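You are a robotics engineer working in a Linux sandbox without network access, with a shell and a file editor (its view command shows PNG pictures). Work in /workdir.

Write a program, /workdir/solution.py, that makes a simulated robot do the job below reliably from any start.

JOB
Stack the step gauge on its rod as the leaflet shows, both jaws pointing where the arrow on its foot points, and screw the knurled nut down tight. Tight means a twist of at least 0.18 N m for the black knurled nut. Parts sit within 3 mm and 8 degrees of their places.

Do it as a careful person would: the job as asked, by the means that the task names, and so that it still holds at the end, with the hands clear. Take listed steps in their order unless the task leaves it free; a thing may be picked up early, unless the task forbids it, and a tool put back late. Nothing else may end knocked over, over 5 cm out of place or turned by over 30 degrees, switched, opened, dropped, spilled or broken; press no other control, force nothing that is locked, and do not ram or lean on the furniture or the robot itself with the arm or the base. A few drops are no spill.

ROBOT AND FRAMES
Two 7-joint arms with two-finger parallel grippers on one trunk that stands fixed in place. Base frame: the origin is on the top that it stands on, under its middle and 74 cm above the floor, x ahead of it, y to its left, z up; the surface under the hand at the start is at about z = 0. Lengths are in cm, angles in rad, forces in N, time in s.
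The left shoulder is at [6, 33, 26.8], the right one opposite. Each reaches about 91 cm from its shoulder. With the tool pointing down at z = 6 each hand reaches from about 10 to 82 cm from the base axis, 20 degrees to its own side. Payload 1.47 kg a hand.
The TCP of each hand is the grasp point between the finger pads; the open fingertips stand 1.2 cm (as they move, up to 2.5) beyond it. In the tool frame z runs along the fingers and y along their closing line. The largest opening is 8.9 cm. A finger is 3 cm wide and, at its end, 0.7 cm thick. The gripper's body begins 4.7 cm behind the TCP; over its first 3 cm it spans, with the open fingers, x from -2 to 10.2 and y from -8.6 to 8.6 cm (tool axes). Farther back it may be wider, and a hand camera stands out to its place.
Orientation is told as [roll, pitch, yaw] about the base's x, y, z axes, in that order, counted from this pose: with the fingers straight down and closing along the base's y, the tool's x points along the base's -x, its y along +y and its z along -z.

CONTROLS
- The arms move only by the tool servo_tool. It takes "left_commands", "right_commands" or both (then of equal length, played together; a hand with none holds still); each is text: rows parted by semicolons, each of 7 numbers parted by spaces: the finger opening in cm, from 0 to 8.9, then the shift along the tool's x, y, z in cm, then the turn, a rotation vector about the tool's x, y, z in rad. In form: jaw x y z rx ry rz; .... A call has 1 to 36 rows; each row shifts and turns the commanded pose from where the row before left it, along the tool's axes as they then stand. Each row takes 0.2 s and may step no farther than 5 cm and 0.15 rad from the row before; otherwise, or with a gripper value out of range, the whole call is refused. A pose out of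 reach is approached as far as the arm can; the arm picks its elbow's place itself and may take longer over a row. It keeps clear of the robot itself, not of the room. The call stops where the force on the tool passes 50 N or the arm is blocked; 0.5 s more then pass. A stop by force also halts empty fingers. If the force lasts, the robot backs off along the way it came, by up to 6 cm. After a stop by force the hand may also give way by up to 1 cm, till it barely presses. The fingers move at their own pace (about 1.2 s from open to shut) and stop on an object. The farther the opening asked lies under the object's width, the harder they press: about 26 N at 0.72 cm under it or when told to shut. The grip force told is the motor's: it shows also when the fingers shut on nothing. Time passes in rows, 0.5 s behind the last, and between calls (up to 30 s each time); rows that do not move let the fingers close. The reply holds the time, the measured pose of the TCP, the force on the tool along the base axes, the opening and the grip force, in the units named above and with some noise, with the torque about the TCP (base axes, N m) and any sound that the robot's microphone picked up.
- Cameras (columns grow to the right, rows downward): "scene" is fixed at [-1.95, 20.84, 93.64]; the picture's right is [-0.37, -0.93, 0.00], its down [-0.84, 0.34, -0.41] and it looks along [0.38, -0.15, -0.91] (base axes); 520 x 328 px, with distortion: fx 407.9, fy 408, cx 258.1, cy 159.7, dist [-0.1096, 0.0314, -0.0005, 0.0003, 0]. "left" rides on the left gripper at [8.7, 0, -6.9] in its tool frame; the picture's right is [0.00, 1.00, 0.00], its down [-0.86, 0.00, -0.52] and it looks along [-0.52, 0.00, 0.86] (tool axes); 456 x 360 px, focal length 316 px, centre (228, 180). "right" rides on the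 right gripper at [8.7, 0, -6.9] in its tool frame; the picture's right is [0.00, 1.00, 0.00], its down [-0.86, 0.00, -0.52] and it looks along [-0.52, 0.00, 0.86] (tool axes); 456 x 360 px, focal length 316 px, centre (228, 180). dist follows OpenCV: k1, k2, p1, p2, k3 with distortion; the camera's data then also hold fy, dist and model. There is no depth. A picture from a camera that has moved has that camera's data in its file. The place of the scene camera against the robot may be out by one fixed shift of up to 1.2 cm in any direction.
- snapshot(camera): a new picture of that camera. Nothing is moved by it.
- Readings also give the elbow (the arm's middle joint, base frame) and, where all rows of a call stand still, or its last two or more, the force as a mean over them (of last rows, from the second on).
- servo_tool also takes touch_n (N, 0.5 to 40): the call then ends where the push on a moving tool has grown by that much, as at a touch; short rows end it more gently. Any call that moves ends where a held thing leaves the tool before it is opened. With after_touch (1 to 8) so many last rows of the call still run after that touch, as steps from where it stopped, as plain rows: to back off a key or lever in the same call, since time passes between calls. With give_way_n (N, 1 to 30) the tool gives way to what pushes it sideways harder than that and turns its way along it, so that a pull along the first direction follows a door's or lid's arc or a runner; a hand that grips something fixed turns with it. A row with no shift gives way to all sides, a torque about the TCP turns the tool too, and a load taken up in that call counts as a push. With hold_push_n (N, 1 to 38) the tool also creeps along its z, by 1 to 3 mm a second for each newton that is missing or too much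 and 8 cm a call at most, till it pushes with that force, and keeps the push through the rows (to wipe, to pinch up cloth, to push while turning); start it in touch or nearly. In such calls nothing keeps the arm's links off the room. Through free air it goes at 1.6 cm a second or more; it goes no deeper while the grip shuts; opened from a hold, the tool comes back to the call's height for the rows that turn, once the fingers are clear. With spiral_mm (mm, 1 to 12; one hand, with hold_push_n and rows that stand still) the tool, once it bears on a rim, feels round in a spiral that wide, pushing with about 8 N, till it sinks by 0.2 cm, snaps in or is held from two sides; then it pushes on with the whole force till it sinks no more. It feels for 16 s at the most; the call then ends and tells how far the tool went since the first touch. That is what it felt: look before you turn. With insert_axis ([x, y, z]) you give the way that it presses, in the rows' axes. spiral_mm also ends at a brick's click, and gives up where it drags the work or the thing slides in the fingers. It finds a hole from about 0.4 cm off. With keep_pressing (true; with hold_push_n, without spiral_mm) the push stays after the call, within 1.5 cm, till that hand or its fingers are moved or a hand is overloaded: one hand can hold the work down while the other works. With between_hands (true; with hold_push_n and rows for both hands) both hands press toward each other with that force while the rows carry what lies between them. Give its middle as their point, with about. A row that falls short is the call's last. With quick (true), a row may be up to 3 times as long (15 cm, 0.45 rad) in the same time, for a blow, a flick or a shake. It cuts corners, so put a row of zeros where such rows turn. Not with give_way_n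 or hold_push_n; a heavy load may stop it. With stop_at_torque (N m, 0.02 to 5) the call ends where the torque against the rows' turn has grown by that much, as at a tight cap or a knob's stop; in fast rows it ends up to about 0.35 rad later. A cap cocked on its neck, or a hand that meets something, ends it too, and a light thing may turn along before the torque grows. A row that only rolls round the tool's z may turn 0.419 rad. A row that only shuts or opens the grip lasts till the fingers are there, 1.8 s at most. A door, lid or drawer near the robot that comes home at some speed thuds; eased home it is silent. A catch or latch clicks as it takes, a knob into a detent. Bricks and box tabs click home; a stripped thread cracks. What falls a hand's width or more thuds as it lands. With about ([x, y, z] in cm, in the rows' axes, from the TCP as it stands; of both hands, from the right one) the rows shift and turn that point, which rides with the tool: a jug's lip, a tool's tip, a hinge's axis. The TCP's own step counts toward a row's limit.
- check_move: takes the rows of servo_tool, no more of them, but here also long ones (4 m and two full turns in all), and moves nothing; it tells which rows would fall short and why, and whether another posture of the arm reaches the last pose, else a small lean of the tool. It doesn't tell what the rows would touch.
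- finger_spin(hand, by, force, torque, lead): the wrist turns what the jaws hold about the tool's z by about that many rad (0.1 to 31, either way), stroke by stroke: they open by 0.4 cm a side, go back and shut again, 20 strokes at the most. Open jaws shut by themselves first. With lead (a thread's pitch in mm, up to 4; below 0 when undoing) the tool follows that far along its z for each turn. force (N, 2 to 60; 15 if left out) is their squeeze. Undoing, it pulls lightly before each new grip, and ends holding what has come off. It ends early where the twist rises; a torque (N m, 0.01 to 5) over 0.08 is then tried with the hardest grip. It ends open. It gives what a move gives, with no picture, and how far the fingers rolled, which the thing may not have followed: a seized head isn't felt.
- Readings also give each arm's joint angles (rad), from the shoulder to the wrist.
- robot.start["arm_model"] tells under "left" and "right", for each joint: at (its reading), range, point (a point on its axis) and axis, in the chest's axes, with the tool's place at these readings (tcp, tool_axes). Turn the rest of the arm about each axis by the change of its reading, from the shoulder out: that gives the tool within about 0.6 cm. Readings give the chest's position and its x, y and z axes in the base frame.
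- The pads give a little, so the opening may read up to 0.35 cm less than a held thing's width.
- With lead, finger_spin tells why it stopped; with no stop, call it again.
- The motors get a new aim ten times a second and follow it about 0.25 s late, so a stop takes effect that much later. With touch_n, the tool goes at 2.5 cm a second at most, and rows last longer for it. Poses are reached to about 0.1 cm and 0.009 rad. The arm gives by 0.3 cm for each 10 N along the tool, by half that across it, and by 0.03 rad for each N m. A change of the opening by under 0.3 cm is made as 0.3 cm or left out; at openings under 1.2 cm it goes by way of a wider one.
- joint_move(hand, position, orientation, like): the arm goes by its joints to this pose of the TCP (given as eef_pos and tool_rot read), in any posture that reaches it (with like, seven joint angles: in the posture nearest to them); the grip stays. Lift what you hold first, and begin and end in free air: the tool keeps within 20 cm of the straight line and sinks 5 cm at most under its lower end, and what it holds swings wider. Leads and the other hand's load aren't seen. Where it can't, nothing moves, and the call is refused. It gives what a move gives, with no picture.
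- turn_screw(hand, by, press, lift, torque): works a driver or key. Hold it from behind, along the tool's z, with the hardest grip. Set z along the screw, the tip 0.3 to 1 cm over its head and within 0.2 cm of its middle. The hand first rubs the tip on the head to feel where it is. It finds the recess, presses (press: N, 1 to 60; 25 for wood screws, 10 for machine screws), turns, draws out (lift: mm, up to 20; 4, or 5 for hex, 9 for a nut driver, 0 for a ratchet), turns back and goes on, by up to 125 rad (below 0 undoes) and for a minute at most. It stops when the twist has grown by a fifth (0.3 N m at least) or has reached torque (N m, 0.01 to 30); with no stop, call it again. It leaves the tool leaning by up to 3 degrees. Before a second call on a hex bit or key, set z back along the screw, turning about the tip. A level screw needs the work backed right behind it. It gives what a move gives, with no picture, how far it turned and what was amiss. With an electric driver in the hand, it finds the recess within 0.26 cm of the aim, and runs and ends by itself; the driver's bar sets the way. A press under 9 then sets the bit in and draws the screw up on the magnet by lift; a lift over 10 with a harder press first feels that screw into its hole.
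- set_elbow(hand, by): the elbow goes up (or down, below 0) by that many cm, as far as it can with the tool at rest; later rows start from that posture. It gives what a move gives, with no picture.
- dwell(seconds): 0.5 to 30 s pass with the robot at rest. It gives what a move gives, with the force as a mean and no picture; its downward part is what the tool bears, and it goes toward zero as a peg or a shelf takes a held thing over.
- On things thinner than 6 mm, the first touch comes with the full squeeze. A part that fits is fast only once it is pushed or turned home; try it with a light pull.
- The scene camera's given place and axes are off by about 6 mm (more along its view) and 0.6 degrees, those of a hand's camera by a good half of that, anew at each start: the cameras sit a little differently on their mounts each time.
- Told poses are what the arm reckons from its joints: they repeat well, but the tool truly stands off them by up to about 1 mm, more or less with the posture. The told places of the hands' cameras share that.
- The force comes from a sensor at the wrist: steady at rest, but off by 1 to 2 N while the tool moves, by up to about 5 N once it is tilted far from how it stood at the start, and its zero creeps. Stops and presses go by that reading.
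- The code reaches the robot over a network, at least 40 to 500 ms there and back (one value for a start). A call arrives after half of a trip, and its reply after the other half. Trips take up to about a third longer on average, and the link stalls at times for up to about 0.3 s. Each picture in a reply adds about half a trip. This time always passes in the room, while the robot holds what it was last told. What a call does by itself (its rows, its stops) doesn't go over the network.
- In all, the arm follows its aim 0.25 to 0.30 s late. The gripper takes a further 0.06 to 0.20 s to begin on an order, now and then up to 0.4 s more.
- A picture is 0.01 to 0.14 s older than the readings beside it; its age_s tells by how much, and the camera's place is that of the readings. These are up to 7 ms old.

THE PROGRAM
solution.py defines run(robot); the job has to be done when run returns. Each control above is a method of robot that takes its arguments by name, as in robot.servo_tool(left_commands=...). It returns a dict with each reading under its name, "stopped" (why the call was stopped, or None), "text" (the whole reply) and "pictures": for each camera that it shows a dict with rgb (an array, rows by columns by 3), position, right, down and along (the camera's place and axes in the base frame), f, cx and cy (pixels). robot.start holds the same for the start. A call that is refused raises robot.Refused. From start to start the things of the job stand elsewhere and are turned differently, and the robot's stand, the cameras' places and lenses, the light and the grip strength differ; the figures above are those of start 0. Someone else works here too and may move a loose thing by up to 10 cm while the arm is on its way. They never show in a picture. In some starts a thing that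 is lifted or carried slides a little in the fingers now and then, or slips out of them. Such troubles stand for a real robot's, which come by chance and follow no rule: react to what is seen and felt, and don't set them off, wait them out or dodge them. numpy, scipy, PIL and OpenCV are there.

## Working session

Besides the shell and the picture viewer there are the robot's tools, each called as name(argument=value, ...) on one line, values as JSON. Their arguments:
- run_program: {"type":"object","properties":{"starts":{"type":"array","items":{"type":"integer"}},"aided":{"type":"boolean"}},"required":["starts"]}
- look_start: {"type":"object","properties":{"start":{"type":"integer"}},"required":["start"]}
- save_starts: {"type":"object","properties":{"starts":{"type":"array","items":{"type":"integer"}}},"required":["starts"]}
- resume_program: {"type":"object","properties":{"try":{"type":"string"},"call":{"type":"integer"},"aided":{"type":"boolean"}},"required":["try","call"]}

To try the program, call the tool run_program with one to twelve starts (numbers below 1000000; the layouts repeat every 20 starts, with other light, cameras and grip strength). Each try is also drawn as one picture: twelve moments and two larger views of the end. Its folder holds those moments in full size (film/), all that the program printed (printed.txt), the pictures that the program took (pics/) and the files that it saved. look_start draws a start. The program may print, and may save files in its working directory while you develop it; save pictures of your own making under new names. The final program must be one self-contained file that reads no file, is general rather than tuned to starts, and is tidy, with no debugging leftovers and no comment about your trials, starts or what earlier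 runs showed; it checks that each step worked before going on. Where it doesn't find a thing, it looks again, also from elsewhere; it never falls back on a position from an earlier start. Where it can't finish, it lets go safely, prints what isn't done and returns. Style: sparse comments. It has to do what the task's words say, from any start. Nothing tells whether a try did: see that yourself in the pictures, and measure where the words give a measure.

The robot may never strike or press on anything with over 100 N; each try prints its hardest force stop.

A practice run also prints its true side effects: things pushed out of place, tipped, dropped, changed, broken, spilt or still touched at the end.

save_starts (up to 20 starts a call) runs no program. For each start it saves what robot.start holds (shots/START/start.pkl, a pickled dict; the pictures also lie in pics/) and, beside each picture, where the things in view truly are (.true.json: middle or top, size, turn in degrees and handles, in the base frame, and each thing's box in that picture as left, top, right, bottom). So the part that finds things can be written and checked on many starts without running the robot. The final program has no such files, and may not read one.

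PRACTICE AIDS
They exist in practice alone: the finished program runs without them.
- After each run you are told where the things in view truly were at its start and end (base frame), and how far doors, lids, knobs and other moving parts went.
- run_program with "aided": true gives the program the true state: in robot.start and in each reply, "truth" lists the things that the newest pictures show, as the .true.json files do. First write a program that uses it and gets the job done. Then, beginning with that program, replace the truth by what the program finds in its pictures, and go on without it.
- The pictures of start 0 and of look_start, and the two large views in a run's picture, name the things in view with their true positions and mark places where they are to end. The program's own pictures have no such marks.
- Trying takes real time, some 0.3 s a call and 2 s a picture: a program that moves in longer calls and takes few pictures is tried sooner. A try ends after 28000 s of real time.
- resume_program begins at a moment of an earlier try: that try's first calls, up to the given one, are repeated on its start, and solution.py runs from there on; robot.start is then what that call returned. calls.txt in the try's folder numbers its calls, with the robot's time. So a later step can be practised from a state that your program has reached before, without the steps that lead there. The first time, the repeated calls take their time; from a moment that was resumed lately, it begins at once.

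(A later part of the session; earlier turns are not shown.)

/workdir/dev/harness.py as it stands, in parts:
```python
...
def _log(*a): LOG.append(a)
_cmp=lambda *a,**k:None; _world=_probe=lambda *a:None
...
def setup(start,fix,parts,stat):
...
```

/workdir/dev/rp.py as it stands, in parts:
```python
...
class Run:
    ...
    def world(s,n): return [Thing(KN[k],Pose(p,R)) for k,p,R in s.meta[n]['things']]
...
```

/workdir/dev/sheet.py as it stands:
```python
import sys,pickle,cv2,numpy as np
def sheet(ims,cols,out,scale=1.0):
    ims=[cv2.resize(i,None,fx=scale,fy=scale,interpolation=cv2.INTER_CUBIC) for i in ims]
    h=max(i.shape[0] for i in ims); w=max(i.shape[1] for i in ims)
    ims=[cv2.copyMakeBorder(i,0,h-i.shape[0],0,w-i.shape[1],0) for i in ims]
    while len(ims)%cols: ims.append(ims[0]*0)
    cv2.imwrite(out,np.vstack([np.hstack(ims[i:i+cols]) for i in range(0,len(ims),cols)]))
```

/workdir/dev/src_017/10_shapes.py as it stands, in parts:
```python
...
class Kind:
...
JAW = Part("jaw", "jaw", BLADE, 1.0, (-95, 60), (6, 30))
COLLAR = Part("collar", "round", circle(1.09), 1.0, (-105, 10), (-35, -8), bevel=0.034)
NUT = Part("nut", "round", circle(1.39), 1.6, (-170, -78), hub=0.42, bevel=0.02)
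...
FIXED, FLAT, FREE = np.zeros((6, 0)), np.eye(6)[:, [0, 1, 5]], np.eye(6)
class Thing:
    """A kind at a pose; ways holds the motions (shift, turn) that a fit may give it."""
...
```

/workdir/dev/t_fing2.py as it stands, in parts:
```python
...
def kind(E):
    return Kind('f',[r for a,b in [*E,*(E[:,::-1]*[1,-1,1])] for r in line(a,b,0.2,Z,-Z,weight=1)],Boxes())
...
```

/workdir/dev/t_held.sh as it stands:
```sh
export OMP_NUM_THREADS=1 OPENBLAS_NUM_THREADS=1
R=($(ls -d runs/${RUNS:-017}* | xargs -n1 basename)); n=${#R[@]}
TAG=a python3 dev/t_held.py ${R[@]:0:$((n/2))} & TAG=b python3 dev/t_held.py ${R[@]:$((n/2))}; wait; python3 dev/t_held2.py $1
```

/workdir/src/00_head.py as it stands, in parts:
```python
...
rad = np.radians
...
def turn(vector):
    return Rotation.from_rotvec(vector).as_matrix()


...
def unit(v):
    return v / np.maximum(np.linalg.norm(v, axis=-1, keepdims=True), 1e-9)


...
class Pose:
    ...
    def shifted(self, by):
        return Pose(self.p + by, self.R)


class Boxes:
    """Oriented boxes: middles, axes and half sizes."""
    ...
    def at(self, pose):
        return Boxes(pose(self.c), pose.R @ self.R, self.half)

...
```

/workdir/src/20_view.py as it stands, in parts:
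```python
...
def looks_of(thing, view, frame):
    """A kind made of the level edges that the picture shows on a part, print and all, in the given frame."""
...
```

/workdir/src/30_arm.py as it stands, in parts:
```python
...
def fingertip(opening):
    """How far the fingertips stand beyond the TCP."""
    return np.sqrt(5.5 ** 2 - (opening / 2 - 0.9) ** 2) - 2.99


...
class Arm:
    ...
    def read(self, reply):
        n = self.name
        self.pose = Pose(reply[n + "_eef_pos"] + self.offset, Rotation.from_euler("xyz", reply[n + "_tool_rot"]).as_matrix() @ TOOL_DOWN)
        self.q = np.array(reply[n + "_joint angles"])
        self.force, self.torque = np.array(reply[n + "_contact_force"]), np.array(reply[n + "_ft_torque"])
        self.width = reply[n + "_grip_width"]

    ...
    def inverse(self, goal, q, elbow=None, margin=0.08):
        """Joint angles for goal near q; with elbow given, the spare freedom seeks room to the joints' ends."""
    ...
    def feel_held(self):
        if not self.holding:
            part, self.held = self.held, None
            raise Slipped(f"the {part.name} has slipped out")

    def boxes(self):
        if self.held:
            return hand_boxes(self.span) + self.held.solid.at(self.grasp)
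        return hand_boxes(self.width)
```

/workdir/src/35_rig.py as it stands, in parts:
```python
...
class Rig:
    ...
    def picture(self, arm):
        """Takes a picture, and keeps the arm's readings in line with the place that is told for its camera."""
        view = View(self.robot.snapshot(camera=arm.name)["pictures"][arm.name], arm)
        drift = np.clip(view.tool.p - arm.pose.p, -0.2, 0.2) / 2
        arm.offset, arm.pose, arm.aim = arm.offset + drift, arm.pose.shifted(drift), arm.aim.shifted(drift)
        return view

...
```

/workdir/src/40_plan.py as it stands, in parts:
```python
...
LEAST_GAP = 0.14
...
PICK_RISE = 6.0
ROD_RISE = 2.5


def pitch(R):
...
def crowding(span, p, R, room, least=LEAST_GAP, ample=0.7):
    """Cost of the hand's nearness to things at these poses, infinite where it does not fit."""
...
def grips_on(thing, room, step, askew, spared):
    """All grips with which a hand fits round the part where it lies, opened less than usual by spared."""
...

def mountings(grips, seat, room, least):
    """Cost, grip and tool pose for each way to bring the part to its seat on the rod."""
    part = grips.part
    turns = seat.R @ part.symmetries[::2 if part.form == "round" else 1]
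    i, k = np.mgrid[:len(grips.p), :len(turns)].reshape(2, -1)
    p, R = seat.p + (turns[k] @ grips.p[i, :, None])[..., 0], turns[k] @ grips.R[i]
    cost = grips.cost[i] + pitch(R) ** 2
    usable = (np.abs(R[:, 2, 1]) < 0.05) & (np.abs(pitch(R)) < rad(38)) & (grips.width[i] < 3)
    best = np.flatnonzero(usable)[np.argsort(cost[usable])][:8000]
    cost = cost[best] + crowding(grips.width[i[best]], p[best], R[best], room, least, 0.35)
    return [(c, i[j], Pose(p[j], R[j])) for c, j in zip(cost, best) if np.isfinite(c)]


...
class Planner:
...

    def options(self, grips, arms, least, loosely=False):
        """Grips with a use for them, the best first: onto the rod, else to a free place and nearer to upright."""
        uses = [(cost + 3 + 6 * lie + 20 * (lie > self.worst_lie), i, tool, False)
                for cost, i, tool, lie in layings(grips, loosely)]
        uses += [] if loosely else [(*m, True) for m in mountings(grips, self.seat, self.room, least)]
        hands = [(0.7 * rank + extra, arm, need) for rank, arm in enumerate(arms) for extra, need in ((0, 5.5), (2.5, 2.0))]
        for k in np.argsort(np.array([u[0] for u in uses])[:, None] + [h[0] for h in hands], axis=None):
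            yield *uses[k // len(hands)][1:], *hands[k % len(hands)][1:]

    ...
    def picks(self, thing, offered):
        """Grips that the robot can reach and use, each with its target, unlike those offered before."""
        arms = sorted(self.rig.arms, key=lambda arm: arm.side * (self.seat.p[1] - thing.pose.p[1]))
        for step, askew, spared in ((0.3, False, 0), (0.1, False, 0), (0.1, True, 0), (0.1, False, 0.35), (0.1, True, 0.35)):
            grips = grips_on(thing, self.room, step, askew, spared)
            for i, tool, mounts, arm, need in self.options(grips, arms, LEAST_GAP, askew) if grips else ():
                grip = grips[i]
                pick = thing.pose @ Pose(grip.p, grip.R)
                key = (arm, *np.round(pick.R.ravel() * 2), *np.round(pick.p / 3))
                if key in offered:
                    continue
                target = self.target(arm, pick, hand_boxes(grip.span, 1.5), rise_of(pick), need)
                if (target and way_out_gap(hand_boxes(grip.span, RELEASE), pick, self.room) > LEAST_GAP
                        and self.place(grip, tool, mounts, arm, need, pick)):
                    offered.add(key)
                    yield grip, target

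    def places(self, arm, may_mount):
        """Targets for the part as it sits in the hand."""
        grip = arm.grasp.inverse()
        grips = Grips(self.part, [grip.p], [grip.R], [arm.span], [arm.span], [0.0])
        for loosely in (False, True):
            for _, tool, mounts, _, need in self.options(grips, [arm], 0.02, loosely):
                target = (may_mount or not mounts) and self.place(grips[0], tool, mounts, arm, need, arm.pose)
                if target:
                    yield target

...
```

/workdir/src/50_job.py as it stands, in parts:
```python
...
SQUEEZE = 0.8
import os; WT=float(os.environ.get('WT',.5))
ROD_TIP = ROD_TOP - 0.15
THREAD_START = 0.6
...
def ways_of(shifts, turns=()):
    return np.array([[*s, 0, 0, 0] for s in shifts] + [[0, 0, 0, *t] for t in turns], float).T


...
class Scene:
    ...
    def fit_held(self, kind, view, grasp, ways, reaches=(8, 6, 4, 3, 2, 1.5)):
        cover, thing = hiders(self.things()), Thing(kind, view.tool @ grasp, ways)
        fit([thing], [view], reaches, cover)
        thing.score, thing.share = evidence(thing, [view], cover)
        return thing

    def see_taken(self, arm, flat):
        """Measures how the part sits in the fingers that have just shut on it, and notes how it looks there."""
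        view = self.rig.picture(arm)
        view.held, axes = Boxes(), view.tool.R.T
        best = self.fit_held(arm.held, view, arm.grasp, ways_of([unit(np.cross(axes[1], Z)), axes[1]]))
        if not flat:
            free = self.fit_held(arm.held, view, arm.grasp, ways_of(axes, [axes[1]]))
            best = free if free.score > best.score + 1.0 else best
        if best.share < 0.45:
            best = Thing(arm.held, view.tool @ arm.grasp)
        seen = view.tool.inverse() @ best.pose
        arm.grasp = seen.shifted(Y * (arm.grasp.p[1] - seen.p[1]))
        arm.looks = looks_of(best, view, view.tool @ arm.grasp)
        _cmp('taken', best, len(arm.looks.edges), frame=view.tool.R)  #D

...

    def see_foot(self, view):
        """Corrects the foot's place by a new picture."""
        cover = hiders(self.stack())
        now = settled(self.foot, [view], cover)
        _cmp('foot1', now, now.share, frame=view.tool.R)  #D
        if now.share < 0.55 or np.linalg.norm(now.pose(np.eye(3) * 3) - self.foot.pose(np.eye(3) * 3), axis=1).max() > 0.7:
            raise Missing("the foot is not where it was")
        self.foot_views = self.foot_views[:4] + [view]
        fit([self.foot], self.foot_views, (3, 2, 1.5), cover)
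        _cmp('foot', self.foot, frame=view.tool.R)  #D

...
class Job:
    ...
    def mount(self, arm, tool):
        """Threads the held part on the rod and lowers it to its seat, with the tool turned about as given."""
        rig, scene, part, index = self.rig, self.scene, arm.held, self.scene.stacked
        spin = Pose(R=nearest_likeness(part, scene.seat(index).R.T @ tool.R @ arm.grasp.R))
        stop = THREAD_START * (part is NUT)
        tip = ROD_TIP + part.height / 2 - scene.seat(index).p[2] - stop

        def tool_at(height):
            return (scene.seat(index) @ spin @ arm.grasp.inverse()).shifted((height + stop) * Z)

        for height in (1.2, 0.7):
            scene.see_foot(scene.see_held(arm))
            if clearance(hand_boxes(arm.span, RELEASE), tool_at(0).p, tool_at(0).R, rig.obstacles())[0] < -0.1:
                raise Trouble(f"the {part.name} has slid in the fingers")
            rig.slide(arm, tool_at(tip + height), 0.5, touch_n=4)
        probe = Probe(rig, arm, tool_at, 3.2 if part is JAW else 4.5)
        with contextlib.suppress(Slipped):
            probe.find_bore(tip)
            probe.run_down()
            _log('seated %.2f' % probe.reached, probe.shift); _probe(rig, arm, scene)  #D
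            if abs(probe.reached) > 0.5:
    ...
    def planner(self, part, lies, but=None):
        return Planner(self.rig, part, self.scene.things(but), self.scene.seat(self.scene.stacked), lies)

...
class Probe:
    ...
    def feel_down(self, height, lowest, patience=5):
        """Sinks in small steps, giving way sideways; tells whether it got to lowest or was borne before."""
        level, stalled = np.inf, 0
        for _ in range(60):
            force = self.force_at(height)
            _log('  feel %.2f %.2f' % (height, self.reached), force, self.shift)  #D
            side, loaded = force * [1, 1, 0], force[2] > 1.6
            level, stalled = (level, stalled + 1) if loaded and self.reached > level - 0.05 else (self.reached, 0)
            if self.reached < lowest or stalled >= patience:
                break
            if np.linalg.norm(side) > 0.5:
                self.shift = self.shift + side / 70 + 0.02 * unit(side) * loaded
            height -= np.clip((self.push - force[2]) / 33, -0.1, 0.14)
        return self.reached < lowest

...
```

View /workdir/v/a.png

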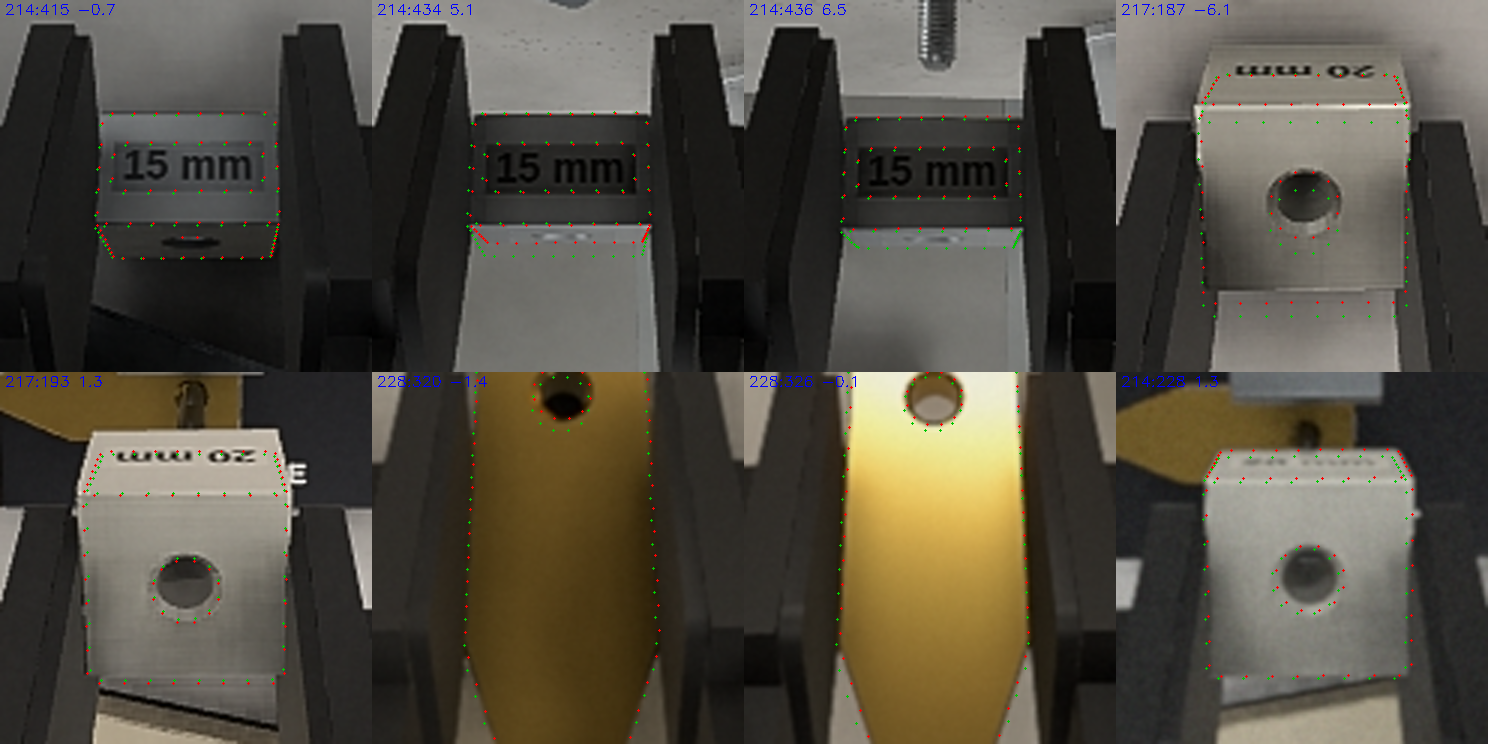

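```bash
cd /workdir; export OMP_NUM_THREADS=1 OPENBLAS_NUM_THREADS=1; python3 - <<'E'
p='src/50_job.py'; s=open(p).read()
s=s.replace("import os; WT=float(os.environ.get('WT',.5))\n","")
old=s[s.index('    def see_taken('):s.index('    def see_foot(')]
new='''    def fit_slid(self, kind, view):
        """The best fit of a held part that may have slid and swung between the pads."""
        arm, axes = view.arm, view.tool.R.T
        pivot = Pose((fingertip(arm.span) - 0.5) * Z)
        starts = [(pivot @ Pose(R=turn(swing * Y)) @ pivot.inverse() @ arm.grasp).shifted(-slide * axes[:, 2])
                  for slide in (-0.3, 0, 0.4, 0.9) for swing in (0, 0.15, -0.15, 0.35, -0.35)]
        return max((self.fit_held(kind, view, grasp, ways_of(axes, [axes[1]]), (5, 4, 3, 2, 1.5)) for grasp in starts),
                   key=lambda t: t.score)

    def see_taken(self, arm, flat):
        """Measures how the part sits in the fingers that have just shut on it, and notes how it looks there."""
        view = self.rig.picture(arm)
        view.held, line = Boxes(), view.tool.R[:, 1]
        best = self.fit_held(arm.held, view, arm.grasp, ways_of([unit(np.cross(line, Z)), line]))
        if not flat or best.share < 0.5:
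            free = self.fit_slid(arm.held, view)
            best = free if free.score > best.score + 1.0 else best
        if best.share < 0.45:
            best = Thing(arm.held, view.tool @ arm.grasp)
        arm.regrasp(view.tool.inverse() @ best.pose)
        arm.looks = looks_of(best, view, view.tool @ arm.grasp)
        _cmp('taken', best, len(arm.looks.edges), frame=view.tool.R)  #D

    def see_held(self, arm):
        """Takes a picture, and follows the part if it has moved in the fingers."""
        arm.feel_held()
        view = self.rig.picture(arm)
        view.held = Boxes()
        still = self.fit_held(arm.looks, view, arm.grasp, FIXED, ()).share
        _log('DBG', 'still %.2f' % still)  #D
        if still < 0.72:
            marks = np.c_[arm.looks.edges[:, :-1], arm.looks.edges[:, -1] / 4]
            moved = self.fit_slid(Kind(arm.held.name, np.r_[arm.held.edges, marks], Boxes()), view)
            grasp = view.tool.inverse() @ moved.pose
            _log('DBG', 'moved %.2f %.2f' % (self.fit_held(arm.looks, view, grasp, FIXED, ()).share, moved.share))  #D
            if moved.share > 0.45 and self.fit_held(arm.looks, view, grasp, FIXED, ()).share > still + 0.05:
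                arm.regrasp(grasp)
                _log('SLID')  #D
        _cmp('held', Thing(arm.held, view.tool @ arm.grasp), frame=view.tool.R)  #D
        view.held = arm.held.solid.at(view.tool @ arm.grasp)
        return view

'''
s=s.replace(old,new)
s=s.replace("tool_at(0).p, tool_at(0).R, rig.obstacles())[0] < -0.1:","tool_at(spare).p, tool_at(0).R, rig.obstacles())[0] < -0.1:")
s=s.replace("        stop = THREAD_START * (part is NUT)\n","        stop, spare = THREAD_START * (part is NUT), SHORTFALL * (part is not JAW)\n")
s=s.replace('''            if self.reached < lowest or stalled >= patience:
''','''            if self.reached < lowest or stalled >= patience or self.reached > height + 0.7:
''')
open(p,'w').write(s)
p='src/30_arm.py'; s=open(p).read()
s=s.replace('''    def boxes(self):
        if self.held:''','''    def regrasp(self, seen):
        """Takes over the held part's pose as seen, except along the closing line, where the pads fix it."""
        self.grasp = seen.shifted(Y * (self.grasp.p[1] - seen.p[1]))

    def boxes(self):
        if self.held:''')
open(p,'w').write(s)
p='src/40_plan.py'; s=open(p).read()
s=s.replace("ROD_RISE = 2.5\n","ROD_RISE = 2.5\nSHORTFALL = 0.2\n")
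s=s.replace('''def mountings(grips, seat, room, least):
    """Cost, grip and tool pose for each way to bring the part to its seat on the rod."""''','''def mountings(grips, seat, room, held):
    """Cost, grip and tool pose for each way to bring the part to its seat; less room will do once it is held."""''')
s=s.replace('''    cost = cost[best] + crowding(grips.width[i[best]], p[best], R[best], room, least, 0.35)
''','''    spare, least = (SHORTFALL * (part is not JAW), 0.02) if held else (0.0, LEAST_GAP)
    cost = cost[best] + crowding(grips.width[i[best]], p[best] + spare * Z, R[best], room, least, 0.35)
''')
s=s.replace("def options(self, grips, arms, least, loosely=False):","def options(self, grips, arms, held, loosely):").replace("mountings(grips, self.seat, self.room, least)]","mountings(grips, self.seat, self.room, held)]")
s=s.replace("self.options(grips, arms, LEAST_GAP, askew)","self.options(grips, arms, False, askew)").replace("self.options(grips, [arm], 0.02, loosely)","self.options(grips, [arm], True, loosely)")
open(p,'w').write(s)
E
bash dev/t_held.sh v | grep -v "  S  " | awk 'NR==1 || /217 1[89]|212 22|228 5[67]/'; cat > /tmp/t13.py <<'E'
exec(open('/workdir/dev/harness.py').read())
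import sys
exec(open('/workdir/dev/rp.py').read())
r=Run('017_start214'); m=r.meta[638]; W=r.world(638); job=setup(r.start,W[:5],[],collections.Counter()); sc,rig=job.scene,job.rig
sc.fixtures=W[:5]; sc.foot=W[0]; sc.stacked=m['done']; sc.loose=W[5+m['done']:]
print([(t.kind.name,t.pose.p) for t in W])
th=[t for t in sc.loose if t.kind is COLLAR][0]
for pose in (th.pose,Pose([20.91,3.28,2.1],turn(X*rad(4)))):
  th.pose=pose; pl=job.planner(COLLAR,[0],th); print(pose.p,th.tilt)
  for step,askew,spared in ((0.3, False, 0), (0.1, True, 0)):
    g=grips_on(th,pl.room,step,askew,spared); print(g and len(g.p))
  print([(t.arm.name,t.tool.p) for g,t in itertools.islice(pl.picks(th,set()),2)])
E
python3 /tmp/t13.py
```

```text
501 rms [0.11 0.06 0.06 0.89] slid 15 bad x 25 z 6 tilt 10
212 222 10 mm R   ! was [-0.03  0.07] -4 now [0.  0.1] -4 n318
212 224 10 mm     ! was [0.   0.07] -4 now [0.   0.07] -4 still 0.75
217 187 20 mm R   ! was [-0.15 -0.19] 6 now [ 0.07 -0.14] 6 n338
217 189 20 mm     ! was [ 0.09 -0.11] 6 now [ 0.09 -0.11] 6 still 0.72 moved 0.52 0.71
217 193 20 mm     ! was [ 0.1 -0.1] -6 now [ 0.1 -0.1] -6 still 0.54 moved 0.45 0.69
217 196 20 mm     ! was [ 0.13 -0.12] -6 now [ 0.13 -0.12] -6 still 0.57 moved 0.43 0.71
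228 569 nut R   ! was [-0.11 -0.1 ] 3 now [ 0.03 -0.03] 3 n276
228 571 nut     ! was [ 0.07 -0.06] 3 now [ 0.07 -0.06] 3 still 0.69 moved 0.61 0.78
228 575 nut     ! was [0.04 0.  ] 3 now [0.04 0.  ] 3 still 0.70 moved 0.68 0.79
[('foot', array([ 23.58, -12.49,   0.  ])), ('board', array([23.88,  6.49,  0.  ])), ('board', array([ 24.4 , -29.96,   0.  ])), ('leaflet', array([ 38.81, -10.89,   0.  ])), ('bench behind the leaflet', array([ 48.45, -10.56,   0.  ])), ('30 mm steel block', array([ 23.58, -12.49,   3.7 ])), ('jaw', array([ 23.58, -12.49,   5.7 ])), ('20 mm ceramic block', array([ 23.58, -12.49,   7.2 ])), ('10 mm carbide block', array([ 23.58, -12.49,   8.7 ])), ('jaw', array([ 23.58, -12.49,   9.7 ])), ('15 mm steel block', array([ 23.58, -12.49,  10.95])), ('nut', array([ 18.31, -37.01,   2.6 ])), ('collar', array([20.89,  3.08,  2.3 ]))]
[20.89  3.08  2.3 ] 0.0
448
5088
[('left', array([20.89,  3.08,  4.51])), ('left', array([20.89,  3.08,  4.51]))]
[20.91  3.28  2.1 ] 0.06981317007976913
0
0
[]Traceback (most recent call last):
  File "/workdir/dev/t_held.py", line 25, in <module>
    a.grasp=between_pads(a.held,a.grasp,a.span); sc.see_taken(a,flat); EV.append(('DBG','n%d'%len(a.looks.edges)))
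                                                 ~~~~~~~~~~~~^^^^^^^^
  File "/workdir/src/50_job.py", line 177, in see_taken
    arm.regrasp(view.tool.inverse() @ best.pose)
    ^^^^^^^^^^^
AttributeError: 'A' object has no attribute 'regrasp'. Did you mean: 'grasp'?
Traceback (most recent call last):
  File "/workdir/dev/t_held.py", line 25, in <module>
    a.grasp=between_pads(a.held,a.grasp,a.span); sc.see_taken(a,flat); EV.append(('DBG','n%d'%len(a.looks.edges)))
                                                 ~~~~~~~~~~~~^^^^^^^^
  File "/workdir/src/50_job.py", line 177, in see_taken
    arm.regrasp(view.tool.inverse() @ best.pose)
    ^^^^^^^^^^^
AttributeError: 'A' object has no attribute 'regrasp'. Did you mean: 'grasp'?
```

```bash
cd /workdir; ls; ls src dev; wc -l src/*.py; cat dev/load.py; cat dev/build.py
```

```text
dev
pics
runs
shots
solution.py
src
start0
v
dev:
base.py
build.py
collect.py
data.py
exp1.py
exp2.py
exp3.py
exp4.py
fing.pkl
fix.pkl
h2.sh
harness.py
held.py
kin0.py
lg.sh
load.py
meas.py
mkworlds.py
ov.py
ov_held.py
parts0.pkl
parts1.pkl
pics.py
rng.sh
rp.py
sheet.py
sm.py
spy.py
src_013
src_014
src_017
t_bevel.py
t_close.py
t_fing.py
t_fing2.py
t_fix.py
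t_flip.py
t_held.py
t_held.sh
t_held2.py
t_lens.py
t_lens2.py
t_one.py
t_parts.py
t_plan.py
t_shape.py
t_truth.py
top.py
worlds.pkl

src:
00_head.py
10_shapes.py
20_view.py
22_find.py
30_arm.py
35_rig.py
40_plan.py
50_job.py
  129 src/00_head.py
  152 src/10_shapes.py
  216 src/20_view.py
  246 src/22_find.py
  150 src/30_arm.py
  215 src/35_rig.py
  268 src/40_plan.py
  543 src/50_job.py
 1919 total
import glob,pickle,time,sys,re
sys.path.insert(0,'/workdir/dev')
for f in sorted(glob.glob('/workdir/src/*.py')): exec(compile(open(f).read(),f,'exec'))
np.set_printoptions(precision=2,suppress=True,linewidth=200)
from sheet import sheet
import glob,sys,re
final='final' in sys.argv
s=''.join(open(f).read() for f in sorted(glob.glob('/workdir/src/*.py')))
if final: s=''.join(l for l in s.splitlines(True) if not l.rstrip().endswith('#D'))
else: s+='\n'+open('/workdir/dev/spy.py').read()+''.join('\n'+open(f).read() for f in sys.argv[1:])
compile(s,'solution.py','exec'); open('/workdir/solution.py','w').write(s); print(len(s.splitlines()),'lines')
```

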